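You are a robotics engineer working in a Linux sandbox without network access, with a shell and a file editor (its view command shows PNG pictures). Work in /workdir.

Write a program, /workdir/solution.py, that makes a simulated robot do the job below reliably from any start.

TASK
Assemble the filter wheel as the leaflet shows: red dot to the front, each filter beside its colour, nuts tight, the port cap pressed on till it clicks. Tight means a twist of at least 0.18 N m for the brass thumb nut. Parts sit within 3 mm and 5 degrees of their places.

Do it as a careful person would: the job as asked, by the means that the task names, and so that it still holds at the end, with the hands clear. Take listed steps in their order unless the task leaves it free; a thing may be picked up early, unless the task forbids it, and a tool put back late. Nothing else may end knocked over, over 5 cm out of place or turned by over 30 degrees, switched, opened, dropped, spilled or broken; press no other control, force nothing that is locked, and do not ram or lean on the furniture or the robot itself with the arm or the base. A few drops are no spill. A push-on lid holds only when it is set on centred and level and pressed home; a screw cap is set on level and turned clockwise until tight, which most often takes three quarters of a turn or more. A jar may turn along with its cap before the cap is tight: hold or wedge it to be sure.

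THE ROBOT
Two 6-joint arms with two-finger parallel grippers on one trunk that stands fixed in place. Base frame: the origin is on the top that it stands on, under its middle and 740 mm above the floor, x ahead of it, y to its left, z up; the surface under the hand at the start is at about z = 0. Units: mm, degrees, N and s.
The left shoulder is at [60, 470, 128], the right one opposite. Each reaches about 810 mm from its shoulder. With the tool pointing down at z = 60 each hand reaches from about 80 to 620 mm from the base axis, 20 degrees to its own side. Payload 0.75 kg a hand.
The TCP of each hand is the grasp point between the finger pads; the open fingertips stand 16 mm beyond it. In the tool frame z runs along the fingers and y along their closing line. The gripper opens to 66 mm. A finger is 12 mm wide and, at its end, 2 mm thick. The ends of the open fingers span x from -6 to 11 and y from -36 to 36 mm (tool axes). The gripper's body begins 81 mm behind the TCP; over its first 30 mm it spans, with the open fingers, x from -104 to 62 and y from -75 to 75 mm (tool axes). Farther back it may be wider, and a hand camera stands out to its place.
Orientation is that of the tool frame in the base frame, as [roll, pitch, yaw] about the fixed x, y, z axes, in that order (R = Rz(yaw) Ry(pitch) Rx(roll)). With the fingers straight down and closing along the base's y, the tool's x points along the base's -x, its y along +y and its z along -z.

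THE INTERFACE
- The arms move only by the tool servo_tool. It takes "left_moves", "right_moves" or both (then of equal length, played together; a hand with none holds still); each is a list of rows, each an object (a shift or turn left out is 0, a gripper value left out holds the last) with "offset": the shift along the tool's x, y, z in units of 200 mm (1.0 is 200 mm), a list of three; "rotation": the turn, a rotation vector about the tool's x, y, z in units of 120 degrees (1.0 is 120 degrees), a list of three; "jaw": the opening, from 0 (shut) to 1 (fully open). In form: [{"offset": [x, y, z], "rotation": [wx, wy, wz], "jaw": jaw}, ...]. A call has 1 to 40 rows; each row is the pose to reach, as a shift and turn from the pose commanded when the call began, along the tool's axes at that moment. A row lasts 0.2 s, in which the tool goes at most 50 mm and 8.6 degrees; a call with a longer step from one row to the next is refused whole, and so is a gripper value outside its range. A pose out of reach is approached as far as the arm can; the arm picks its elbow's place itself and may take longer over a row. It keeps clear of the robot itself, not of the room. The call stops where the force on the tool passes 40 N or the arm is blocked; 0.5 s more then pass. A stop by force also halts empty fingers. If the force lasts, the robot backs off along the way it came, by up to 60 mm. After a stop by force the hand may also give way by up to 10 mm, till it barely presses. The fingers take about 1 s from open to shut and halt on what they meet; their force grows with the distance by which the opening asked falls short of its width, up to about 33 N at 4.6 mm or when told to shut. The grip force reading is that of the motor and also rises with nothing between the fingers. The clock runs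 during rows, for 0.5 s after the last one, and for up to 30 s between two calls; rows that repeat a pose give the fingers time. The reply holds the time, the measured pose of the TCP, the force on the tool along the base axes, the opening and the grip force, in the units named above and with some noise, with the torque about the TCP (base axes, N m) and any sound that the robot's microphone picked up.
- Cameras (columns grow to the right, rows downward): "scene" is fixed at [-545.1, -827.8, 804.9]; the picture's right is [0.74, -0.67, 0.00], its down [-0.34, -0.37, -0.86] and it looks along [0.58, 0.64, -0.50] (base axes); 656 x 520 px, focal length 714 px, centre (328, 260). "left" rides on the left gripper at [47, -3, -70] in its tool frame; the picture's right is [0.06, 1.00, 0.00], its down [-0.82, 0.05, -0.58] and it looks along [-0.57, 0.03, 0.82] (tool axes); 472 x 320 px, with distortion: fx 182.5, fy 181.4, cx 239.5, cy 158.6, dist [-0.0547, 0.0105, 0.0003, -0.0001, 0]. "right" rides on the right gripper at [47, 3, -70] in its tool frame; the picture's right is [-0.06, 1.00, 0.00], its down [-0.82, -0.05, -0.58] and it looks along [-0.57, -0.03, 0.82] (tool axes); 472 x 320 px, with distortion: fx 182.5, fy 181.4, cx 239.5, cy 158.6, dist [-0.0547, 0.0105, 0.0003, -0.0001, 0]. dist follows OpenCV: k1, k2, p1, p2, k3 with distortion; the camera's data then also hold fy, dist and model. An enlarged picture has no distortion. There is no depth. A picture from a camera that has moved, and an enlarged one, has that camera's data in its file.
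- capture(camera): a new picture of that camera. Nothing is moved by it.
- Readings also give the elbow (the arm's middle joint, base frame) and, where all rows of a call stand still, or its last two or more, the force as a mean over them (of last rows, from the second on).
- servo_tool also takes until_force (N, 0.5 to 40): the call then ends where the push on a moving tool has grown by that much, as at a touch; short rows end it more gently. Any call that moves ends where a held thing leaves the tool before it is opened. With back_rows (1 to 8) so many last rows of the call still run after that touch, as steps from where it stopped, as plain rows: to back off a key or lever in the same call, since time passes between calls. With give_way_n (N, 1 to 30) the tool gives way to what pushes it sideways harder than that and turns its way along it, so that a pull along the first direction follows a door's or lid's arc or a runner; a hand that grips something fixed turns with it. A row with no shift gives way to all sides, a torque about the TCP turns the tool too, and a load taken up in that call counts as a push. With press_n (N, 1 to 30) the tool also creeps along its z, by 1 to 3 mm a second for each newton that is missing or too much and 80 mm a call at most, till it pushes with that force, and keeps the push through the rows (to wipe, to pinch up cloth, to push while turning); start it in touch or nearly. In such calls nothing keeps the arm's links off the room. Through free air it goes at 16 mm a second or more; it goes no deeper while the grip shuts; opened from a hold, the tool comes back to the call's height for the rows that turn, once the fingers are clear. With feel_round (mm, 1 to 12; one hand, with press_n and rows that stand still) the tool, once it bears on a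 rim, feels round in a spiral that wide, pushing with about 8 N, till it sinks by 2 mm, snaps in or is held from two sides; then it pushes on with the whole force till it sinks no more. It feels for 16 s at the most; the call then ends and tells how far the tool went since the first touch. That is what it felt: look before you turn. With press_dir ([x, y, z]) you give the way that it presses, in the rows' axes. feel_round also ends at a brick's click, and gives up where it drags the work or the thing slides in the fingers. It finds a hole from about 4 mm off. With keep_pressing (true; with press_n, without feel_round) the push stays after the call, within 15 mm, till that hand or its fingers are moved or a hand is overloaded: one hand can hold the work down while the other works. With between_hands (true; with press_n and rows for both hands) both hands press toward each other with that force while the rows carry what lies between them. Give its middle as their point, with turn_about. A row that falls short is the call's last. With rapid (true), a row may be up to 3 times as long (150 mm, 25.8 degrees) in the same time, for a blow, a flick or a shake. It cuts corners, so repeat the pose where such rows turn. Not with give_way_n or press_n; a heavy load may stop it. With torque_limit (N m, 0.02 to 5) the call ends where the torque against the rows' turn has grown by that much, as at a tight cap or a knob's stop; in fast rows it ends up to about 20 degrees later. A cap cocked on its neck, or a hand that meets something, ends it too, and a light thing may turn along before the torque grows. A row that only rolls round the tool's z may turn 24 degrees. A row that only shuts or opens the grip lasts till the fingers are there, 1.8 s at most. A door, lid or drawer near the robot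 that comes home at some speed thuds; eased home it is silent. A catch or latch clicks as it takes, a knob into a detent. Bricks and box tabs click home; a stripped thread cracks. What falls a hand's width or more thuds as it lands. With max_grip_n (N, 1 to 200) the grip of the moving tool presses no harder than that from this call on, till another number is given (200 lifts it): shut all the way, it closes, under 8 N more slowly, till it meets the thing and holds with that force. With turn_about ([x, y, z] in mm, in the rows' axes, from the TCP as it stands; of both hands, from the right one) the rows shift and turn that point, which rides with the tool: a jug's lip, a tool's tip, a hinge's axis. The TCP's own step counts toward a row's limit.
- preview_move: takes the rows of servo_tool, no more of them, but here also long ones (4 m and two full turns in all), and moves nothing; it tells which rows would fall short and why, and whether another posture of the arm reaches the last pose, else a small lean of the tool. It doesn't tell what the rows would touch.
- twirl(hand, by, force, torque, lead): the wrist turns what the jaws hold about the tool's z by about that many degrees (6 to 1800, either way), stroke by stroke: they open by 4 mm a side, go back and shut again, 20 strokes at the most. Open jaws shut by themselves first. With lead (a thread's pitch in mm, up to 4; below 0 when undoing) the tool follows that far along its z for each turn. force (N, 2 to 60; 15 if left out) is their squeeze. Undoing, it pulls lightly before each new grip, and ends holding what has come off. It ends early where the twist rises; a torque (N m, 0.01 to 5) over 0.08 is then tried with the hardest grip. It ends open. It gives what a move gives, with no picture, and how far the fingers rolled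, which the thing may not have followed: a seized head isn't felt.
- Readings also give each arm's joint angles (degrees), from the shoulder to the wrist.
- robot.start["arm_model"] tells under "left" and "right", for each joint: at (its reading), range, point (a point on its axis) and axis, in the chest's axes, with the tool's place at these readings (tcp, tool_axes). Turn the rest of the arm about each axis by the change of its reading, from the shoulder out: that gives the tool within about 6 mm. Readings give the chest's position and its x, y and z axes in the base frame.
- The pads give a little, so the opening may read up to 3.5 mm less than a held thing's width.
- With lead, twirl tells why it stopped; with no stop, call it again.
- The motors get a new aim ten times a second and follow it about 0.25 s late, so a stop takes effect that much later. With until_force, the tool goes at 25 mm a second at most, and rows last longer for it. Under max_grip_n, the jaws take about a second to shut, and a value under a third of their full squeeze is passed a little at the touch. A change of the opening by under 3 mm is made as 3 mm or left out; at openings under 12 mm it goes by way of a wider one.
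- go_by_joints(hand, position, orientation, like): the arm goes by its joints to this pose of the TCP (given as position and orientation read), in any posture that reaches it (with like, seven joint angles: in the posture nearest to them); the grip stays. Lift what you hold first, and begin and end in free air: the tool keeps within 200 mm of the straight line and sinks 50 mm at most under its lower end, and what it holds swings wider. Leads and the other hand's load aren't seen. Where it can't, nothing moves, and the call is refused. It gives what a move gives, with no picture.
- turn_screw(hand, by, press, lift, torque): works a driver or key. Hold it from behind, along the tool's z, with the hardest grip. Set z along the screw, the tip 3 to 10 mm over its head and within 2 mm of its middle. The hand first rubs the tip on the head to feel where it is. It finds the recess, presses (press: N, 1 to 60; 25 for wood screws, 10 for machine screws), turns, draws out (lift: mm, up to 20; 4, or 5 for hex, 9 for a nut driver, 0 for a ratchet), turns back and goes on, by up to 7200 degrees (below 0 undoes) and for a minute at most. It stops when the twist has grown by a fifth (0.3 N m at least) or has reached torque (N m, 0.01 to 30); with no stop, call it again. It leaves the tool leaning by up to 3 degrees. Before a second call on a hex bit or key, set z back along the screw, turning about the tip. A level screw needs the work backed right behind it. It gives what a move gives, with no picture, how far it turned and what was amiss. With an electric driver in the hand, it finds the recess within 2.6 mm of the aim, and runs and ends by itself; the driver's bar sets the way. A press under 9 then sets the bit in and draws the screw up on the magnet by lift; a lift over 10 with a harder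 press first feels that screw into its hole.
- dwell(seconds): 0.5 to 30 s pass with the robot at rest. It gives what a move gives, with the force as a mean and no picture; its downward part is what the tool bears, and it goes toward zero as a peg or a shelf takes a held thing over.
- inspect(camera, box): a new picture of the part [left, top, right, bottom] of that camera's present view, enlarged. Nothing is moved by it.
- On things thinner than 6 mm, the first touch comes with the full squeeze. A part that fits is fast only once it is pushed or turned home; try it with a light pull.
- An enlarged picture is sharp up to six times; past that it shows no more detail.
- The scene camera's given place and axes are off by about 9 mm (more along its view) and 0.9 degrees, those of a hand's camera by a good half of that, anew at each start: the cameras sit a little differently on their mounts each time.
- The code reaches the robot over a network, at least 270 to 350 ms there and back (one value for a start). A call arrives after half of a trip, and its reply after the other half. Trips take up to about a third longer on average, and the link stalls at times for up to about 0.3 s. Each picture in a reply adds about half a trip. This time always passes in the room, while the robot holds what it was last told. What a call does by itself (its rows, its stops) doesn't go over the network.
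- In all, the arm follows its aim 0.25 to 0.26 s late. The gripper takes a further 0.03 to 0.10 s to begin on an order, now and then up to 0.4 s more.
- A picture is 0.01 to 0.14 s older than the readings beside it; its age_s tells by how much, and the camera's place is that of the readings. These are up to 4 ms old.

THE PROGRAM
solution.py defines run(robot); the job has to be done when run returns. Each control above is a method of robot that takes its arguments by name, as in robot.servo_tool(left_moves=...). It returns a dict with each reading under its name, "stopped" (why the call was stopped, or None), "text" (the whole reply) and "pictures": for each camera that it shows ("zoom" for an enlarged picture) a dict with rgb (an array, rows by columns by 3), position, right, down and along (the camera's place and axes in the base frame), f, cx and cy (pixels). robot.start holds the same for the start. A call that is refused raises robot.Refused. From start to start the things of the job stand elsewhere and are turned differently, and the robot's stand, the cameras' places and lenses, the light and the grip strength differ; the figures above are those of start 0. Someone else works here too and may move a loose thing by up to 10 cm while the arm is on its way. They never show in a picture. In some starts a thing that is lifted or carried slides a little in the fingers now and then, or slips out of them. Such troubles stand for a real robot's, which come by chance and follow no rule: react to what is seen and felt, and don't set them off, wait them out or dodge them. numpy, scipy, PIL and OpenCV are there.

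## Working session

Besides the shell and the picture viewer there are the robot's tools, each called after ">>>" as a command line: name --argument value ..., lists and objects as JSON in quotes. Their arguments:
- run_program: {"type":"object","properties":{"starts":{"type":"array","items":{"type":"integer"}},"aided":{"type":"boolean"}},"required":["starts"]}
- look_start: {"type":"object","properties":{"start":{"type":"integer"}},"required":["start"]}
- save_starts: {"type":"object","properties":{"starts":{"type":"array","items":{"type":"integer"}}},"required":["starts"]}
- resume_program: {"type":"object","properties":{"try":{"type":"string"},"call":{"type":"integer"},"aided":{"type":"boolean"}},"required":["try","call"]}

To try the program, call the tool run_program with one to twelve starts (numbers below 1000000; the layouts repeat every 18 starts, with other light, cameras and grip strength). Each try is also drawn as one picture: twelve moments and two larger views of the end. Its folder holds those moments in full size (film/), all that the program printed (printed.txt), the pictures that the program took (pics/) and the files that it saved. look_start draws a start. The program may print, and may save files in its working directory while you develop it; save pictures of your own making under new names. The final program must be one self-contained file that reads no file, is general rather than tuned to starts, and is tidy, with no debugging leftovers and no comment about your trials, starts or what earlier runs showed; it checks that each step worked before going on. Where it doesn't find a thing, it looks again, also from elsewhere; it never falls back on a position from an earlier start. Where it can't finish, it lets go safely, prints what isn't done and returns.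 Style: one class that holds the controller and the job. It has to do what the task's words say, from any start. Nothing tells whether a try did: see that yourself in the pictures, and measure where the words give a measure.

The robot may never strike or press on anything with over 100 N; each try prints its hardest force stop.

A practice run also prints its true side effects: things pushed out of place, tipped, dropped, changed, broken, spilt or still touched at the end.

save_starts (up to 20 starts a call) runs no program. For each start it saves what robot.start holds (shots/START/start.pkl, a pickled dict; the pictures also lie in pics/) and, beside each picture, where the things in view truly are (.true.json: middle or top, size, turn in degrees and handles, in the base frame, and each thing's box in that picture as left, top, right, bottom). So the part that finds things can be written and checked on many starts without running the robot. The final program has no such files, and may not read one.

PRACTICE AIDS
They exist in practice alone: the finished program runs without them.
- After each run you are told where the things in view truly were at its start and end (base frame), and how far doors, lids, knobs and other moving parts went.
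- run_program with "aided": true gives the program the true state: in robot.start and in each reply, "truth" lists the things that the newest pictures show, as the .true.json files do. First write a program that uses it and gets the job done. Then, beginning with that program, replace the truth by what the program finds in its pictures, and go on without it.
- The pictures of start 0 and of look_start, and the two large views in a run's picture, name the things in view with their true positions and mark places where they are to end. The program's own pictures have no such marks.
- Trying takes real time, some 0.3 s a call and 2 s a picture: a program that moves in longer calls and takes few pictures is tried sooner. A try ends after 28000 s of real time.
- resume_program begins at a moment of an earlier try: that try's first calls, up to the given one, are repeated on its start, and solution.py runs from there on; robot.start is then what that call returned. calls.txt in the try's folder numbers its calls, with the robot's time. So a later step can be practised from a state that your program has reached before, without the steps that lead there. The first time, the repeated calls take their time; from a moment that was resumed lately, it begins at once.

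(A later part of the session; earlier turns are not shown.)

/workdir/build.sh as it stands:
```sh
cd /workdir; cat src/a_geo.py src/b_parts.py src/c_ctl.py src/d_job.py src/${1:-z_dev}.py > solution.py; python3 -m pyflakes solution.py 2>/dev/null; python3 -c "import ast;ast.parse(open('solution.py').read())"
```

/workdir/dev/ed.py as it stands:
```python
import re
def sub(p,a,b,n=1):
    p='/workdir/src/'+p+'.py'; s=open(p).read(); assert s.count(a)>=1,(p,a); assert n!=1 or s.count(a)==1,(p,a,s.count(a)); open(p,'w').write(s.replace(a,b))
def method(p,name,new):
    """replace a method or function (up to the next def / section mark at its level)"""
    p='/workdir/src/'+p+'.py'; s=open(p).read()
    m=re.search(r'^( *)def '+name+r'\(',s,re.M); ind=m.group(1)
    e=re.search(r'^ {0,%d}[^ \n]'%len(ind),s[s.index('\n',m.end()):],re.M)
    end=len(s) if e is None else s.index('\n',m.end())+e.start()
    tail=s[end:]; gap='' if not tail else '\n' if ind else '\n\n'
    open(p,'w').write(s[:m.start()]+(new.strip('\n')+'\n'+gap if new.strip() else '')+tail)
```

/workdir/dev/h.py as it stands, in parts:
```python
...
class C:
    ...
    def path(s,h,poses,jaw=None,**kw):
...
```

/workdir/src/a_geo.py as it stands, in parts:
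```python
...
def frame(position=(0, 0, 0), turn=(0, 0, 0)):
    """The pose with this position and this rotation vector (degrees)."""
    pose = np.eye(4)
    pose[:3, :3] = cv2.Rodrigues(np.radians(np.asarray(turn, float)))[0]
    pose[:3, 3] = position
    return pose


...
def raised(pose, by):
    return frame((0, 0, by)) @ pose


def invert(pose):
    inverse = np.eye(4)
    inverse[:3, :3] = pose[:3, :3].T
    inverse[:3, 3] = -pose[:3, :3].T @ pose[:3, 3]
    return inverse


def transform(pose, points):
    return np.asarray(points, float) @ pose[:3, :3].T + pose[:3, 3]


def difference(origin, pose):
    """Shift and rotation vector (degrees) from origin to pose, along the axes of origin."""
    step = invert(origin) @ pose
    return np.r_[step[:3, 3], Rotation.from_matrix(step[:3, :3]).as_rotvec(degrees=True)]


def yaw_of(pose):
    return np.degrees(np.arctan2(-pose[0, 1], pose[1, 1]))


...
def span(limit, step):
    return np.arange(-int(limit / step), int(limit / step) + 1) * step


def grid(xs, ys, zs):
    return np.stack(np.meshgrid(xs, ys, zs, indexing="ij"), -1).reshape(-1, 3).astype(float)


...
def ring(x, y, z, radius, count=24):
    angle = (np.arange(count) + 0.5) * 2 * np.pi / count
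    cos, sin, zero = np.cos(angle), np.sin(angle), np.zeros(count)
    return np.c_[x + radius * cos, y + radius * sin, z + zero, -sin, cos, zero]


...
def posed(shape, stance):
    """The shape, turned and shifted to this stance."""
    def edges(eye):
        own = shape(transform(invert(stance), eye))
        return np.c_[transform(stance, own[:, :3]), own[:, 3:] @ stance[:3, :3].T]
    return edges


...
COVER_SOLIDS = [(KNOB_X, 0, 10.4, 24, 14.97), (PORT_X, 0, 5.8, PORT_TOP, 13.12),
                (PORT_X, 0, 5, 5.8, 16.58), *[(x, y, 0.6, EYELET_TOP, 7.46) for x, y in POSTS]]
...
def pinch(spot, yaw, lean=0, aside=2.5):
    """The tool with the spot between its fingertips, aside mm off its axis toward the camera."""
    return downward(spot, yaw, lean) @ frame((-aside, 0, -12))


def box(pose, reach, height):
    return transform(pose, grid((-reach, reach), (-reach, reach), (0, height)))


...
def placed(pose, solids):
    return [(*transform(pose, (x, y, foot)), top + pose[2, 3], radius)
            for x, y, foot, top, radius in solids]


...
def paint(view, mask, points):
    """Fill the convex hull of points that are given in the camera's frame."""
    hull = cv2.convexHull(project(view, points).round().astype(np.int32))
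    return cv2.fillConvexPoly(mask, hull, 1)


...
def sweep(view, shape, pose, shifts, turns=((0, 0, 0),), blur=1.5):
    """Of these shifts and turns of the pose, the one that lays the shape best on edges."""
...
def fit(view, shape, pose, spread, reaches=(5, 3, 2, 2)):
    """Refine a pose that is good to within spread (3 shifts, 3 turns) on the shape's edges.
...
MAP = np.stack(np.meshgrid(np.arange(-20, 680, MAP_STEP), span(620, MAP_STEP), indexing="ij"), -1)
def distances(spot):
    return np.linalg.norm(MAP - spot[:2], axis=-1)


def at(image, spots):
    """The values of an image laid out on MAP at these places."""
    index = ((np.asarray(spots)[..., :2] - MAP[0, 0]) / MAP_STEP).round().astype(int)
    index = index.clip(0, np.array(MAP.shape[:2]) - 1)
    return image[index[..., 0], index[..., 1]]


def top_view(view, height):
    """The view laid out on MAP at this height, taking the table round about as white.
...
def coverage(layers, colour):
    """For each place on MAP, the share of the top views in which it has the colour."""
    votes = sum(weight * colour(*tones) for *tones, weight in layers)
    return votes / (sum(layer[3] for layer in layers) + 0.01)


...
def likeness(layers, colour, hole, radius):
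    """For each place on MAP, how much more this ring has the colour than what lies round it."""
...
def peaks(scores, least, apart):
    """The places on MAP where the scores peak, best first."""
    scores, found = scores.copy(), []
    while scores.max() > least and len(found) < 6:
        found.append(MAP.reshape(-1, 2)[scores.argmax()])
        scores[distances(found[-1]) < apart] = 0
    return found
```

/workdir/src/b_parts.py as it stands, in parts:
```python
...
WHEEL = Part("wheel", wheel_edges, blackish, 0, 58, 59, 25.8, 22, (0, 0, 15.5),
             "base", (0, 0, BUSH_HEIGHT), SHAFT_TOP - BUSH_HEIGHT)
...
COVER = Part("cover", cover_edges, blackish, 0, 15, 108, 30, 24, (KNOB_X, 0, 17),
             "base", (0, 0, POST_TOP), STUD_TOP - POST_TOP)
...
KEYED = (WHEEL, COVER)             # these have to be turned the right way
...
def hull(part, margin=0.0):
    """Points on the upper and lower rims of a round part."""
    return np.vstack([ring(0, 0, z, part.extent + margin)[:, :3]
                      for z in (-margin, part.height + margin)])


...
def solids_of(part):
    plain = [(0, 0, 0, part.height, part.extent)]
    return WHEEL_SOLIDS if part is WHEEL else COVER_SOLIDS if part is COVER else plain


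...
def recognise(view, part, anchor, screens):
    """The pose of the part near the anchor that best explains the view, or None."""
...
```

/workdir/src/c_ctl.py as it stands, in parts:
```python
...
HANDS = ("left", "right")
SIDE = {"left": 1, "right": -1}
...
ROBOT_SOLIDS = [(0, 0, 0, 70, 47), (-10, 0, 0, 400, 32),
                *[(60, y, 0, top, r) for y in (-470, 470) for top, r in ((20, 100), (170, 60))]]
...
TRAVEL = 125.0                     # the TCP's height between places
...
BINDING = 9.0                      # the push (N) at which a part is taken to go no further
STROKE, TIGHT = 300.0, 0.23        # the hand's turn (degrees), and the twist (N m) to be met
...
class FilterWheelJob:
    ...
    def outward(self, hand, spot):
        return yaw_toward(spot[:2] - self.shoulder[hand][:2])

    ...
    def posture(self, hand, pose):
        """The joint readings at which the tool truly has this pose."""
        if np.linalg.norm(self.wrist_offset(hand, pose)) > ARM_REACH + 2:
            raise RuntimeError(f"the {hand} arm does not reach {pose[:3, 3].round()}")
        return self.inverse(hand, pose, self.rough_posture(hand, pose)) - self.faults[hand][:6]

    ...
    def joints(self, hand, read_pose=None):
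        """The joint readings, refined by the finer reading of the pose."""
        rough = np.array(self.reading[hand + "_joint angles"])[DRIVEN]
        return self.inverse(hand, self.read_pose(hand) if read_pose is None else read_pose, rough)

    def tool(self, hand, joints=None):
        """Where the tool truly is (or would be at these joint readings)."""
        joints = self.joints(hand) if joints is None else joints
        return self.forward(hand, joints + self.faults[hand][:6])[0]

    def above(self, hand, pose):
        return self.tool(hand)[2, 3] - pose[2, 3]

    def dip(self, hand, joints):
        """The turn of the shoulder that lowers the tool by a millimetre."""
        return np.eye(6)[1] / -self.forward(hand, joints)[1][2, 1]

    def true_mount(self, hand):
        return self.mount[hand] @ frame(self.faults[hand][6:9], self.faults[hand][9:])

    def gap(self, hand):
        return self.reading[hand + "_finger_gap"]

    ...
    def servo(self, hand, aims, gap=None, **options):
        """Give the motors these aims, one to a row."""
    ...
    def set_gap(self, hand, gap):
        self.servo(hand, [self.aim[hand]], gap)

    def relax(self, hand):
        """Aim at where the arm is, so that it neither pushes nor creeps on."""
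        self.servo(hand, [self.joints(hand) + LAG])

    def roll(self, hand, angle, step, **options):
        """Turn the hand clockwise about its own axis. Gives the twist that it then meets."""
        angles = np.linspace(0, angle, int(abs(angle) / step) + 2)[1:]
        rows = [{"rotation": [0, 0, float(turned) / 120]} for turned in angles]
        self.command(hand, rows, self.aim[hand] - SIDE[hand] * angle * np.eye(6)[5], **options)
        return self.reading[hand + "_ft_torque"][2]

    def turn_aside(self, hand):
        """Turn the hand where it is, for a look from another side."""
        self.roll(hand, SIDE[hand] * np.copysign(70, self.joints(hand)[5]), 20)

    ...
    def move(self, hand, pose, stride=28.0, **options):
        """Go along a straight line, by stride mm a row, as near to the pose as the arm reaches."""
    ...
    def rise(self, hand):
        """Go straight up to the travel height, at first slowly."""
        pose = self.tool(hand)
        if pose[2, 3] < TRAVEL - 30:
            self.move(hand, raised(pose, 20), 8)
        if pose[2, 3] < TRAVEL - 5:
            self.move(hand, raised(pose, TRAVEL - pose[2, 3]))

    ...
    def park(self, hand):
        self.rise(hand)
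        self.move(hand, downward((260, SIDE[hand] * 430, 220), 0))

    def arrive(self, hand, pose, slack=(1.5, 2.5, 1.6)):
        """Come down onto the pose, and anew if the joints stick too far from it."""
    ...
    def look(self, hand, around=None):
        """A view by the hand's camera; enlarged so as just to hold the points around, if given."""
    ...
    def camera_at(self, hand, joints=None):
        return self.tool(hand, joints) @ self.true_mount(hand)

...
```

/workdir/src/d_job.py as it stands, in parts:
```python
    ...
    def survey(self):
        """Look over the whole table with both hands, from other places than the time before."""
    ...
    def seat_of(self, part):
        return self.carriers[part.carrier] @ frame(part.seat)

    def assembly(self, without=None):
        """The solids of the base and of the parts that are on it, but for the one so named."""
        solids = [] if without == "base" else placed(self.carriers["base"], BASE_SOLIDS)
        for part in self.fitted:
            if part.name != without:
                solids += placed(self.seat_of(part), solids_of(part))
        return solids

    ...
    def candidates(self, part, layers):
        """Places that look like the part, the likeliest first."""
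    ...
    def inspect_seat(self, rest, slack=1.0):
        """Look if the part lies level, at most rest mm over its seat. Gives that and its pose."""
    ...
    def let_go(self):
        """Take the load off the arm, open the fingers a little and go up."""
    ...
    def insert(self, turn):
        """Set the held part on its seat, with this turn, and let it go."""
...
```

```bash
cd /workdir; cp -r src src_v2; cat > /tmp/e1.py <<'EOF'
import sys; sys.path.insert(0,'/workdir/dev')
from ed import sub, method
# 1
method('c_ctl','travel','''
    def make_room(self, hand):
        """Get the other arm out of this one's way."""
        for other in HANDS:
            if other != hand and SIDE[other] * self.tool(other)[1, 3] < 400:
                self.park(other)

    def travel(self, hand, pose, **options):
        """Go to the pose by way of the travel height."""
        self.make_room(hand)
        self.hand = hand
        self.rise(hand)
        self.move(hand, raised(pose, max(TRAVEL - pose[2, 3], 0)), **options)
        if pose[2, 3] < TRAVEL:
            self.move(hand, pose, 20)
''')
sub('d_job','''            _, hand, grip = options.pop(0)
''','''            _, hand, grip = options.pop(0)
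            self.make_room(hand)
''')
# 7
sub('c_ctl','''            if slack[2] < self.above(hand, pose) < 6:
                nudge = self.above(hand, pose) * self.dip(hand, self.joints(hand))
                self.servo(hand, [self.aim[hand] + nudge] * 2)
''','''            for _ in range(2):
                if slack[2] < self.above(hand, pose) < 9 and self.push(hand) < 12:
                    nudge = self.above(hand, pose) * self.dip(hand, self.joints(hand))
                    self.servo(hand, [self.aim[hand] + nudge] * 2)
''')
sub('c_ctl','''        return self.reading[hand + "_finger_gap"]
''','''        return self.reading[hand + "_finger_gap"]

    def push(self, hand):
        return self.reading[hand + "_ft_force"][2]
''')
sub('d_job','''               and self.above(hand, goal) < height + 7
               and self.reading[hand + "_ft_force"][2] < BINDING):''','''               and self.above(hand, goal) < height + 7 and self.push(hand) < BINDING):''')
# 4
sub('d_job','''< (part.entry + part.rest) / 2 + 0.8''','''< part.entry - 1.6''')
# 2, 3
sub('a_geo','''def lookup(view, image, pixels):''','''def blinded(view, solids):
    """The view, blind to these solids and to what lies behind them."""
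    mask, to_camera = view["blind"].astype(np.uint8), invert(view["pose"])
    for x, y, foot, top, radius in solids:
        rims = np.vstack([ring(x, y, z, radius + 1)[:, :3] for z in (foot, top + 1)])
        if transform(to_camera, rims)[:, 2].min() > 5:
            paint(view, mask, transform(to_camera, rims))
    return dict(view, blind=mask > 0)


def lookup(view, image, pixels):''')
sub('d_job','''        if self.held is not None and self.part is not COVER:
            load = transform(invert(self.true_mount(hand)) @ self.held, hull(self.part, 1))
            view["blind"] = paint(view, view["blind"].astype(np.uint8), load) > 0
''','''        if self.held is not None:
            view = blinded(view, placed(self.tool(hand) @ self.held, solids_of(self.part)))
''')
method('b_parts','hull','')
method('b_parts','lowest','''
def lowest(part, pose):
    """The height of the lowest point of a round part."""
    rims = np.vstack([ring(0, 0, z, part.extent)[:, :3] for z in (0, part.height)])
    return transform(pose, rims)[:, 2].min()
''')
method('d_job','chart','''
    def chart(self, views):
        """Keep the views, and note where things stand on the table. Gives them from above."""
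        self.views = [dict(view, pose=self.camera_at(view["hand"], view["joints"]))
                      for view in views]
        layers = [top_view(view, self.floors() + 10) for view in self.views]
        taken = coverage(layers, marked) > 0.55
        taken = cv2.morphologyEx(taken.astype(np.uint8), cv2.MORPH_OPEN, np.ones((2, 2)))
        self.clutter = MAP[::2, ::2][taken[::2, ::2] > 0]
        return layers
''')
sub('d_job','''        views = self.survey()
        self.chart(views)
        blue = coverage(self.layers, slate) * (MAP[..., 0] < 520)
''','''        blue = coverage(self.chart(self.survey()), slate) * (MAP[..., 0] < 520)
''')
sub('d_job','''        self.chart(views)
        self.spare_cover''','''        self.chart(self.views)
        self.spare_cover''')
method('d_job','resemblance','''
    def known(self, part):
        """The solids that stand out of base, wheel and cover, but for those at the part's seat."""
        solids, floors, seat = self.assembly(), self.floors(), self.seat_of(part)[:2, 3]
        if self.spare_cover is not None and part is not COVER:
            solids += placed(self.spare_cover, COVER_SOLIDS)
        return [(*spot, foot, top, radius) for *spot, foot, top, radius in solids
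                if radius < 20 and top > at(floors, spot) and np.linalg.norm(seat - spot) > 10]

    def resemblance(self, part, views, height=10):
        """For each place on MAP, how much it looks like the part, this high above its floor."""
        known, heights = self.known(part), self.floors() + height
        layers = [top_view(blinded(view, known), heights) for view in views]
        scores = likeness(layers, part.colour, part.hole, part.radius)
        for *spot, _, _, radius in known:
            scores[distances(spot) < radius] = 0
        for *spot, _, _, radius in ROBOT_SOLIDS:
            scores[distances(spot) < radius + min(part.extent, 60) - 10] = 0
        return scores
''')
sub('d_job','''    def candidates(self, part, layers):''','''    def candidates(self, part, views):''')
sub('d_job','''self.resemblance(part, layers)''','''self.resemblance(part, views)''')
sub('d_job','''yaw, layers = self.outward''','''yaw, views = self.outward''')
sub('d_job','''            layers.append(top_view(self.look(hand), self.floors() + 10))
        return [other for other in self.candidates(part, layers)''','''            views.append(self.look(hand))
        return [other for other in self.candidates(part, views)''')
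sub('d_job','''self.candidates(part, self.layers)''','''self.candidates(part, self.views)''',2)
sub('c_ctl','''self.layers = self.clutter''','''self.views = self.clutter''')
method('d_job','examine','''
    def examine(self, hand, part, spot):
        """The pose of the part if it lies at this spot below the hand, else None."""
        known = self.known(part)
        for attempt in range(2):
            if attempt:
                self.turn_aside(hand)
            scores = self.resemblance(part, [self.look(hand)], part.grip[2])
            spots = peaks(scores * (distances(spot) < 25), 0.08, 100)
            if not spots:
                return None
            anchor = frame((*spots[0], at(self.floors(), spots[0])))
            view = blinded(self.look(hand, box(anchor, part.extent + 12, 20)), known)
            pose = recognise(view, part, anchor, self.assembly())
            if pose is not None and all(np.linalg.norm(pose[:2, 3] - other) > radius
                                        for *other, _, _, radius in known):
                return pose
        return None
''')
sub('b_parts','''            if merit > best_merit:
''','''            if merit > best_merit and pose[2, 3] > anchor[2, 3] - 7:
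''')
# 5
method('d_job','sight_held','''
    def sight_held(self):
        """Measure where the part is in the hand; it may have slid or swung between the pads."""
        hand, part = self.hand, self.part
        view = self.look(hand, box(self.tool(hand) @ self.held, part.extent + 6, 18))
        view["pose"] = self.true_mount(hand)
        middle = frame(transform(self.held, part.grip))
        stance = invert(middle) @ self.held
        shape, best = posed(part.edges, stance), 0.5
        for doubt, swing in ((4, 0), *product([9], (0, 10, -10, 20, -20, 32, -32))):
            shifts = grid(span(doubt, doubt / 7), span(2, 1), span(doubt, doubt / 5))
            start = sweep(view, shape, middle, shifts, [(0, swing, 0)], 2.5)
            for tilt, handicap in ((0.2, 0), (3, 0.08))[bool(swing):]:
                spread = (2, 1.5, 2, tilt, tilt, 3 if part in KEYED else 0.1)
                pose, match, _ = fit(view, shape, start, spread, (8, 5, 3, 3))
                if match - handicap > best:
                    best, self.held = match - handicap, pose @ stance
            if best > 0.68 and not swing:
                break
''')
# 6
method('d_job','screw','''
    def screw(self, pose):
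        """Run the nut down in long strokes, and tighten it in short ones till the pads slip."""
        hand, part = self.hand, self.part
        spot = np.array([*pose[:2, 3], self.seat_of(part)[2, 3] + 9.5])
        start = pinch(spot, self.outward(hand, spot) + STROKE / 2, aside=1.0)
        self.move(hand, pinch(spot + (0, 0, 25), yaw_of(self.tool(hand)), aside=0))
        idle, twists, down = [], [], False
        for _ in range(18):
            self.set_gap(hand, part.width + 10)
            back = self.joints(hand)[5] - self.posture(hand, start)[5]
            self.roll(hand, SIDE[hand] * back, 22)
            if (abs(difference(start, self.tool(hand))[:3]) > (1.8, 2.5, 2.5)).any():
                self.arrive(hand, start, (1.2, 1.4, 1.6))
                self.relax(hand)
            self.grasp(part)
            if down:
                friction = np.median(idle) if idle else 0.03
                twists.append(max([self.roll(hand, 9, 3) for _ in range(4)]) - friction)
                down = twists[-1] > TIGHT / 2
                if down and len(twists) > 1 and max(twists) >= TIGHT:
                    self.let_go()
                    return
            else:
                twist = self.roll(hand, STROKE, 10, torque_limit=0.12)
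                down, twists = bool(self.reading["stopped"]), []
                idle += [] if down else [twist]
        raise RuntimeError("it does not come tight")
''')
sub('d_job','''            sits = self.screw(pose) and self.inspect_seat(0, 1.35)[0]
''','''            self.screw(pose)
            sits = self.inspect_seat(0, 1.35)[0]
''')
sub('d_job','''        self.set_gap(hand, 0)
        if not -4.5 < self.gap(hand) - part.width < 1.5:
            raise RuntimeError("the fingers have not got it")
        self.held = invert''','''        self.grasp(part)
        self.held = invert''')
sub('d_job','''    def pick(self, lying):''','''    def grasp(self, part):
        self.set_gap(self.hand, 0)
        if not -4.5 < self.gap(self.hand) - part.width < 1.5:
            raise RuntimeError("the fingers have not got it")

    def pick(self, lying):''')
sub('d_job','''        self.set_gap(hand, 0)
        self.roll(hand, np.clip''','''        self.grasp(WHEEL)
        self.roll(hand, np.clip''')
sub('c_ctl','STROKE, TIGHT = 300.0, 0.23 ','STROKE, TIGHT = 300.0, 0.19 ')
# dev
sub('z_dev',"""d['layers'] = [[np.float16(x) for x in l] for l in d['layers']] if s.layers is not None and not s.fitted else None""","""d['views'] = [{k: x for k, x in v.items() if k != 'pixels'} for v in s.views] if s.views is not None and not s.fitted else None""")
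sub('z_dev',"""    J.layers = [[np.float32(x) for x in l] for l in pickle.load(open(first, 'rb'))['layers']]""","""    J.views = [dict(v, pixels=np.float32(v['rgb'])) for v in pickle.load(open(first, 'rb'))['views']]""")
EOF
python3 /tmp/e1.py; sh build.sh; grep -n "hull(" src/*.py; grep -n "held\|lower" runs/021_start117/dbg.txt | head -80
```

```text
11:[121 t196] held [0.98] [ 0.19 -0.04 -0.46] lean 0.25 0.11 [ 3.53 -0.06 18.69]
14:[131 t211] lower True 7 [-0.47  0.1   0.1  -0.14  0.73 -0.16] [-0.6  0.2  5. ] 
20:[157 t248] held [0.95] [-0.04  0.03  0.69] lean -0.09 -0.00 [ 1.05 -0.02 27.71]
23:[168 t270] lower True 5 [-0.01 -0.08 -0.01 -0.16  0.27 -0.12] [1.5 1.9 1.6] 
32:[196 t306] held [0.86] [ 0.51 -0.03 -0.14] lean -0.08 2.00 [ 2.92 -0.03 24.15]
35:[201 t314] lower True 2 [ 0.15  0.1   0.6   0.13  0.15 -0.05] [0.2 0.1 2.8] 
41:[226 t351] held [0.94] [ 0.22 -0.11  0.03] lean -0.08 0.01 [ 1.9  -0.19 23.26]
44:[231 t359] lower True 2 [ 0.32  0.69  0.94 -0.15  0.04  0.25] [0.2 0.4 7.1] 
50:[252 t390] held [0.8] [ 0.33 -0.18  0.38] lean -0.07 1.64 [ 2.57 -0.21 23.15]
53:[260 t408] lower True 2 [-0.45  0.46  0.98 -0.21  0.01  0.02] [-0.8 -0.4  4.4] 
59:[281 t440] held [0.87] [ 0.64 -0.18  0.33] lean -0.18 1.44 [ 2.66 -0.23 23.72]
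62:[289 t458] lower True 2 [-0.78  0.    0.39  0.06  0.28 -0.14] [0.5 0.9 3.7] 
68:[314 t494] held [0.84] [-0.63 -0.24 -0.53] lean 0.05 1.53 [ 1.87 -0.18 22.84]
71:[321 t507] lower True 3 [-0.81  1.2  -1.5   0.01 -0.69 -0.45] [-2.2 -0.6 13.6] 
79:[359 t545] held [0.97] [ 0.1  -0.08 -0.37] lean -13.75 -13.85 [-0.15 -0.06 24.36]
82:[364 t552] lower True 2 [-0.5   0.37  0.49 -0.13 -0.01 -0.14] [0.4 0.9 4.4] 
88:[389 t589] held [0.93] [-0.13 -0.14  0.33] lean -0.15 -0.10 [ 1.99 -0.18 25.45]
91:[396 t604] lower True 2 [-0.29  0.33  0.57 -0.06 -0.38  0.07] [-0.2  1.1  4.2] 
97:[420 t635] held [0.85] [-0.29 -0.04 -0.16] lean 6.94 8.31 [ 3.42 -0.06 23.06]
100:[425 t643] lower True 2 [-0.16  0.24  0.01  0.07 -0.34 -0.26] [0.8 0.1 2.8] 
113:[473 t708] held [0.92] [-0.21 -0.11 -0.06] lean 0.40 0.48 [ 7.7   1.7  29.18]
116:[483 t727] lower True 5 [ 0.08 -0.18 -0.76 -0.2   0.27 -0.27] [0.7 1.4 8.2] 
122:[507 t766] held [0.87] [-0.48 -0.07  0.49] lean -0.03 0.21 [ 1.56 -0.06 18.63]
125:[518 t791] lower True 3 [ 0.7  -0.12 -6.89  0.07 -0.52 -0.16] [  4.6 -13.8   2. ] 
165:[648 t1034] held [0.82] [-0.89 -0.13  0.76] lean -0.04 0.29 [ 1.91 -0.11 20.84]
172:[745 t1094] held [0.87] [ 0.06 -0.14  0.5 ] lean 0.42 0.43 [ 2.92 -0.17 19.83]
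184:[913 t1270] held [0.9] [-1.15 -0.13  0.03] lean -0.15 -0.11 [ 1.   -0.13 16.76]
187:[919 t1280] lower True 3 [-0.22  0.16 -6.51 -0.37  0.27 -0.24] [-2.6 -1.5 14.3] 
259:[1277 t1870] held [0.89] [ 0.27 -0.03  0.9 ] lean 0.29 0.82 [ 2.53 -0.08 18.89]
262:[1284 t1883] lower True 3 [-0.17  0.16 -6.83 -0.11 -0.22  0.12] [ 0.3 -1.6 12.5] 
291:[1375 t2081] held [0.88] [-0.38 -0.11 -0.76] lean -0.23 3.99 [ 1.56 -0.11 17.55]
298:[1468 t2141] held [1.0] [ 0.26 -0.15 -0.16] lean -0.00 -0.26 [ 3.87 -0.17 19.45]
309:[1619 t2304] held [0.88] [ 0.69  0.01 -0.84] lean -0.07 4.52 [ 2.41  0.03 16.59]
312:[1624 t2312] lower True 2 [-0.75  0.51 -2.46  0.03 -0.04  0.03] [-0.3 -0.5  2.4] 
```

>>> run_program --starts '[156,164,167,170,172,112]'

```text
start 156: the program ran to its end; ended at 1959 s after 1107 calls; force stops 0; side effects: none; picture: runs/022_start156/film.png
truly, at the start (base frame, mm): thrust bush middle [443.0, -183.0, 5.0], turned 15.0 degrees; pocket wheel middle [206.0, -218.0, 11.0], turned -168.0 degrees; red filter cell middle [523.0, -455.0, 8.0], turned 67.0 degrees; orange filter cell middle [563.0, -341.0, 8.0], turned 84.0 degrees; yellow filter cell middle [345.0, -198.0, 8.0], turned 4.0 degrees; green filter cell middle [325.0, -321.0, 8.0], turned 131.0 degrees; teal filter cell middle [249.0, -323.0, 8.0], turned 114.0 degrees; blue filter cell middle [429.0, -51.0, 8.0], turned -38.0 degrees; purple filter cell middle [404.0, -251.0, 8.0], turned -83.0 degrees; grey filter cell middle [137.0, -58.0, 8.0], turned -173.0 degrees; clear wheel cover middle [229.0, 100.0, 13.0], turned -49.0 degrees; brass thumb nut middle [399.0, 81.0, 7.0], turned -30.0 degrees; brass thumb nut middle [412.0, 135.0, 7.0], turned 4.0 degrees; brass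 thumb nut middle [497.0, 176.0, 7.0], turned -69.0 degrees; port cap middle [465.0, 90.0, 6.0], turned -98.0 degrees; mirror head middle [396.0, 355.0, 23.0], turned -90.0 degrees
truly, at the end (base frame, mm): pocket wheel middle [305.0, -75.0, 47.0], turned -91.0 degrees; red filter cell middle [263.0, -75.0, 46.0], turned -152.0 degrees; orange filter cell middle [275.0, -104.0, 46.0], turned 105.0 degrees; yellow filter cell middle [305.0, -117.0, 46.0], turned 31.0 degrees; green filter cell middle [334.0, -105.0, 46.0], turned 127.0 degrees; teal filter cell middle [347.0, -76.0, 46.0], turned 163.0 degrees; blue filter cell middle [335.0, -46.0, 46.0], turned 110.0 degrees; purple filter cell middle [305.0, -34.0, 46.0], turned -172.0 degrees; grey filter cell middle [276.0, -45.0, 46.0], turned 59.0 degrees; clear wheel cover middle [308.0, -74.0, 75.0], turned -90.0 degrees; brass thumb nut middle [373.0, -75.0, 73.0], turned 90.0 degrees; brass thumb nut middle [243.0, -137.0, 73.0], turned -3.0 degrees; brass thumb nut middle [243.0, -13.0, 73.0], turned 155.0 degrees; port cap middle [264.0, -74.0, 75.0], turned 22.0 degrees; beam splitter head middle [310.0, 355.0, 21.0], turned -90.0 degrees; mirror head middle [396.0, 355.0, 23.0], turned -90.0 degrees
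fitting the wheel: the fingers have not got it
fitting the cover: it does not go on its seat
The filter wheel is assembled.
15 cpu 69

start 164: the program ran to its end; ended at 2617 s after 1582 calls; force stops 0; side effects: none; picture: runs/022_start164/film.png
truly, at the start (base frame, mm): thrust bush middle [458.0, -275.0, 5.0], turned 46.0 degrees; pocket wheel middle [168.0, -95.0, 11.0], turned -42.0 degrees; red filter cell middle [586.0, -174.0, 8.0], turned 51.0 degrees; orange filter cell middle [336.0, -162.0, 8.0], turned -132.0 degrees; yellow filter cell middle [269.0, -316.0, 8.0], turned 51.0 degrees; green filter cell middle [389.0, -314.0, 8.0], turned 2.0 degrees; teal filter cell middle [185.0, -226.0, 8.0], turned 89.0 degrees; blue filter cell middle [459.0, -218.0, 8.0], turned 18.0 degrees; purple filter cell middle [117.0, 30.0, 8.0], turned 126.0 degrees; grey filter cell middle [392.0, -209.0, 8.0], turned 66.0 degrees; clear wheel cover middle [191.0, 244.0, 13.0], turned 24.0 degrees; brass thumb nut middle [457.0, 58.0, 7.0], turned -56.0 degrees; brass thumb nut middle [456.0, 186.0, 7.0], turned -127.0 degrees; brass thumb nut middle [357.0, 218.0, 7.0], turned 89.0 degrees; port cap middle [379.0, 358.0, 6.0], turned -107.0 degrees; filter wheel leaflet middle [600.0, 107.0, 133.0], turned -89.0 degrees
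truly, at the end (base frame, mm): pocket wheel middle [305.0, 75.0, 47.0], turned -90.0 degrees; red filter cell middle [263.0, 74.0, 46.0], turned -157.0 degrees; orange filter cell middle [276.0, 45.0, 46.0], turned -62.0 degrees; yellow filter cell middle [306.0, 33.0, 46.0], turned -127.0 degrees; green filter cell middle [335.0, 45.0, 46.0], turned 166.0 degrees; teal filter cell middle [347.0, 75.0, 46.0], turned 33.0 degrees; blue filter cell middle [335.0, 105.0, 46.0], turned 72.0 degrees; purple filter cell middle [305.0, 117.0, 46.0], turned -173.0 degrees; grey filter cell middle [275.0, 104.0, 46.0], turned 113.0 degrees; clear wheel cover middle [308.0, 74.0, 75.0], turned -90.0 degrees; brass thumb nut middle [373.0, 75.0, 73.0], turned 12.0 degrees; brass thumb nut middle [243.0, 137.0, 73.0], turned -86.0 degrees; brass thumb nut middle [243.0, 13.0, 73.0], turned 54.0 degrees; port cap middle [264.0, 74.0, 76.0], turned 131.0 degrees; beam splitter head middle [310.0, 425.0, 21.0], turned -90.0 degrees; screen clip middle [225.0, 420.0, 13.0], turned -90.0 degrees
Stopping: fitting the port cap does not succeed. Not done: port cap.
14 cpu 92

start 167: the program ran to its end; ended at 2526 s after 1436 calls; force stops 0; side effects: none; picture: runs/022_start167/film.png
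truly, at the start (base frame, mm): thrust bush middle [548.0, -150.0, 5.0], turned 113.0 degrees; pocket wheel middle [252.0, -146.0, 11.0], turned -32.0 degrees; red filter cell middle [480.0, -329.0, 8.0], turned -50.0 degrees; orange filter cell middle [200.0, 23.0, 8.0], turned 14.0 degrees; yellow filter cell middle [371.0, -207.0, 8.0], turned 59.0 degrees; green filter cell middle [367.0, -94.0, 8.0], turned -138.0 degrees; teal filter cell middle [425.0, 115.0, 8.0], turned 99.0 degrees; blue filter cell middle [466.0, 47.0, 8.0], turned -99.0 degrees; purple filter cell middle [437.0, -255.0, 8.0], turned 14.0 degrees; grey filter cell middle [365.0, -259.0, 8.0], turned -89.0 degrees; clear wheel cover middle [98.0, 183.0, 13.0], turned 87.0 degrees; brass thumb nut middle [321.0, 241.0, 7.0], turned 177.0 degrees; brass thumb nut middle [410.0, 208.0, 7.0], turned -76.0 degrees; brass thumb nut middle [342.0, 359.0, 7.0], turned -61.0 degrees; port cap middle [430.0, 341.0, 6.0], turned -73.0 degrees; filter wheel leaflet middle [601.0, 122.0, 133.0], turned -90.0 degrees
truly, at the end (base frame, mm): pocket wheel middle [305.0, 75.0, 47.0], turned -90.0 degrees; red filter cell middle [263.0, 75.0, 46.0], turned 53.0 degrees; orange filter cell middle [275.0, 46.0, 46.0], turned -36.0 degrees; yellow filter cell middle [305.0, 33.0, 46.0], turned 24.0 degrees; green filter cell middle [334.0, 45.0, 46.0], turned -161.0 degrees; teal filter cell middle [347.0, 75.0, 46.0], turned -131.0 degrees; blue filter cell middle [334.0, 104.0, 46.0], turned -14.0 degrees; purple filter cell middle [305.0, 117.0, 46.0], turned -140.0 degrees; grey filter cell middle [275.0, 105.0, 46.0], turned -65.0 degrees; clear wheel cover middle [307.0, 75.0, 75.0], turned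 -90.0 degrees; brass thumb nut middle [373.0, 75.0, 73.0], turned -157.0 degrees; brass thumb nut middle [243.0, 137.0, 73.0], turned -20.0 degrees; brass thumb nut middle [243.0, 13.0, 73.0], turned -124.0 degrees; port cap middle [262.0, 75.0, 76.0], turned -57.0 degrees; beam splitter head middle [310.0, 425.0, 21.0], turned -90.0 degrees; screen clip middle [225.0, 420.0, 13.0], turned -90.0 degrees
Stopping: fitting the port cap does not succeed. Not done: port cap.
14 cpu 80

start 170: the program ran to its end; ended at 2068 s after 1139 calls; force stops 0; side effects: none; picture: runs/022_start170/film.png
truly, at the start (base frame, mm): thrust bush middle [312.0, -246.0, 5.0], turned -178.0 degrees; pocket wheel middle [152.0, -82.0, 11.0], turned 95.0 degrees; red filter cell middle [101.0, 123.0, 8.0], turned 108.0 degrees; orange filter cell middle [301.0, -155.0, 8.0], turned 50.0 degrees; yellow filter cell middle [551.0, -189.0, 8.0], turned -151.0 degrees; green filter cell middle [311.0, -64.0, 8.0], turned 36.0 degrees; teal filter cell middle [486.0, -177.0, 8.0], turned -111.0 degrees; blue filter cell middle [207.0, -201.0, 8.0], turned -179.0 degrees; purple filter cell middle [131.0, -242.0, 8.0], turned -100.0 degrees; grey filter cell middle [391.0, -103.0, 8.0], turned -136.0 degrees; clear wheel cover middle [163.0, 265.0, 13.0], turned 51.0 degrees; brass thumb nut middle [423.0, 148.0, 7.0], turned 49.0 degrees; brass thumb nut middle [348.0, 317.0, 7.0], turned -63.0 degrees; brass thumb nut middle [340.0, 255.0, 7.0], turned -126.0 degrees; port cap middle [441.0, 333.0, 6.0], turned -122.0 degrees; filter wheel leaflet middle [599.0, 75.0, 133.0], turned -90.0 degrees
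truly, at the end (base frame, mm): pocket wheel middle [305.0, 75.0, 47.0], turned -90.0 degrees; red filter cell middle [263.0, 74.0, 46.0], turned 47.0 degrees; orange filter cell middle [276.0, 45.0, 46.0], turned 132.0 degrees; yellow filter cell middle [306.0, 33.0, 46.0], turned 91.0 degrees; green filter cell middle [335.0, 45.0, 46.0], turned -22.0 degrees; teal filter cell middle [347.0, 75.0, 46.0], turned -143.0 degrees; blue filter cell middle [335.0, 104.0, 46.0], turned -108.0 degrees; purple filter cell middle [305.0, 116.0, 46.0], turned -170.0 degrees; grey filter cell middle [275.0, 104.0, 46.0], turned -173.0 degrees; clear wheel cover middle [307.0, 74.0, 75.0], turned -90.0 degrees; brass thumb nut middle [243.0, 13.0, 73.0], turned 98.0 degrees; brass thumb nut middle [243.0, 137.0, 73.0], turned -149.0 degrees; brass thumb nut middle [373.0, 75.0, 73.0], turned -154.0 degrees; port cap middle [263.0, 74.0, 75.0], turned -31.0 degrees; beam splitter head middle [310.0, 425.0, 21.0], turned -90.0 degrees; screen clip middle [225.0, 420.0, 13.0], turned -90.0 degrees
fitting the back nut: the fingers have not got it
fitting the back nut: the fingers have not got it
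The filter wheel is assembled.
15 cpu 103

start 172: the program ran to its end; ended at 1625 s after 967 calls; force stops 0; side effects: none; picture: runs/022_start172/film.png
truly, at the start (base frame, mm): thrust bush middle [102.0, -183.0, 5.0], turned 29.0 degrees; pocket wheel middle [233.0, -99.0, 11.0], turned 144.0 degrees; red filter cell middle [469.0, -314.0, 8.0], turned -102.0 degrees; orange filter cell middle [534.0, -190.0, 8.0], turned -27.0 degrees; yellow filter cell middle [460.0, -195.0, 8.0], turned -95.0 degrees; green filter cell middle [398.0, -160.0, 8.0], turned 27.0 degrees; teal filter cell middle [144.0, -258.0, 8.0], turned 16.0 degrees; blue filter cell middle [284.0, -222.0, 8.0], turned 14.0 degrees; purple filter cell middle [342.0, -233.0, 8.0], turned 75.0 degrees; grey filter cell middle [427.0, 49.0, 8.0], turned -75.0 degrees; clear wheel cover middle [243.0, 289.0, 13.0], turned -171.0 degrees; brass thumb nut middle [464.0, 114.0, 7.0], turned -113.0 degrees; brass thumb nut middle [366.0, 263.0, 7.0], turned -91.0 degrees; brass thumb nut middle [457.0, 360.0, 7.0], turned -89.0 degrees; port cap middle [440.0, 223.0, 6.0], turned -114.0 degrees; filter wheel leaflet middle [601.0, 77.0, 133.0], turned -90.0 degrees
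truly, at the end (base frame, mm): pocket wheel middle [305.0, 75.0, 47.0], turned -90.0 degrees; red filter cell middle [263.0, 75.0, 46.0], turned -71.0 degrees; orange filter cell middle [276.0, 45.0, 46.0], turned 167.0 degrees; yellow filter cell middle [305.0, 33.0, 46.0], turned -132.0 degrees; green filter cell middle [335.0, 46.0, 46.0], turned -117.0 degrees; teal filter cell middle [347.0, 75.0, 46.0], turned 70.0 degrees; blue filter cell middle [334.0, 105.0, 46.0], turned 131.0 degrees; purple filter cell middle [304.0, 117.0, 46.0], turned 159.0 degrees; grey filter cell middle [275.0, 105.0, 46.0], turned -126.0 degrees; clear wheel cover middle [307.0, 74.0, 75.0], turned -90.0 degrees; brass thumb nut middle [243.0, 137.0, 73.0], turned -83.0 degrees; brass thumb nut middle [243.0, 13.0, 73.0], turned -143.0 degrees; brass thumb nut middle [373.0, 75.0, 73.0], turned 177.0 degrees; port cap middle [263.0, 74.0, 75.0], turned -165.0 degrees; diode laser head middle [224.0, 505.0, 21.0], turned -90.0 degrees; screen clip middle [225.0, 420.0, 13.0], turned -90.0 degrees
fitting the bush: the fingers have not got it
fitting the wheel: it has slipped out of the fingers
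The filter wheel is assembled.
15 cpu 58

start 112: the program ran to its end; ended at 1771 s after 929 calls; force stops 0; side effects: none; picture: runs/022_start112/film.png
truly, at the start (base frame, mm): thrust bush middle [400.0, -164.0, 5.0], turned 132.0 degrees; pocket wheel middle [225.0, -92.0, 11.0], turned -43.0 degrees; red filter cell middle [442.0, -47.0, 8.0], turned 81.0 degrees; orange filter cell middle [339.0, -368.0, 8.0], turned 153.0 degrees; yellow filter cell middle [121.0, -221.0, 8.0], turned -130.0 degrees; green filter cell middle [355.0, -42.0, 8.0], turned 26.0 degrees; teal filter cell middle [369.0, -264.0, 8.0], turned 15.0 degrees; blue filter cell middle [201.0, -248.0, 8.0], turned -100.0 degrees; purple filter cell middle [169.0, 29.0, 8.0], turned 88.0 degrees; grey filter cell middle [371.0, 166.0, 8.0], turned 161.0 degrees; clear wheel cover middle [235.0, 269.0, 13.0], turned -93.0 degrees; brass thumb nut middle [425.0, 166.0, 7.0], turned -38.0 degrees; brass thumb nut middle [358.0, 293.0, 7.0], turned -61.0 degrees; brass thumb nut middle [454.0, 348.0, 7.0], turned -116.0 degrees; port cap middle [370.0, 360.0, 6.0], turned -59.0 degrees; filter wheel leaflet middle [599.0, 75.0, 133.0], turned -90.0 degrees
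truly, at the end (base frame, mm): pocket wheel middle [305.0, 75.0, 47.0], turned -90.0 degrees; red filter cell middle [263.0, 75.0, 46.0], turned 92.0 degrees; orange filter cell middle [275.0, 46.0, 46.0], turned 180.0 degrees; yellow filter cell middle [305.0, 33.0, 46.0], turned -9.0 degrees; green filter cell middle [335.0, 46.0, 46.0], turned -143.0 degrees; teal filter cell middle [347.0, 75.0, 46.0], turned 178.0 degrees; blue filter cell middle [335.0, 105.0, 46.0], turned -5.0 degrees; purple filter cell middle [305.0, 117.0, 46.0], turned 140.0 degrees; grey filter cell middle [275.0, 105.0, 46.0], turned 142.0 degrees; clear wheel cover middle [307.0, 75.0, 75.0], turned -90.0 degrees; brass thumb nut middle [243.0, 13.0, 73.0], turned -11.0 degrees; brass thumb nut middle [243.0, 137.0, 73.0], turned -24.0 degrees; brass thumb nut middle [373.0, 75.0, 73.0], turned -139.0 degrees; port cap middle [263.0, 75.0, 75.0], turned -28.0 degrees; beam splitter head middle [310.0, 425.0, 21.0], turned -90.0 degrees; screen clip middle [225.0, 420.0, 13.0], turned -90.0 degrees
The filter wheel is assembled.
15 cpu 50
```

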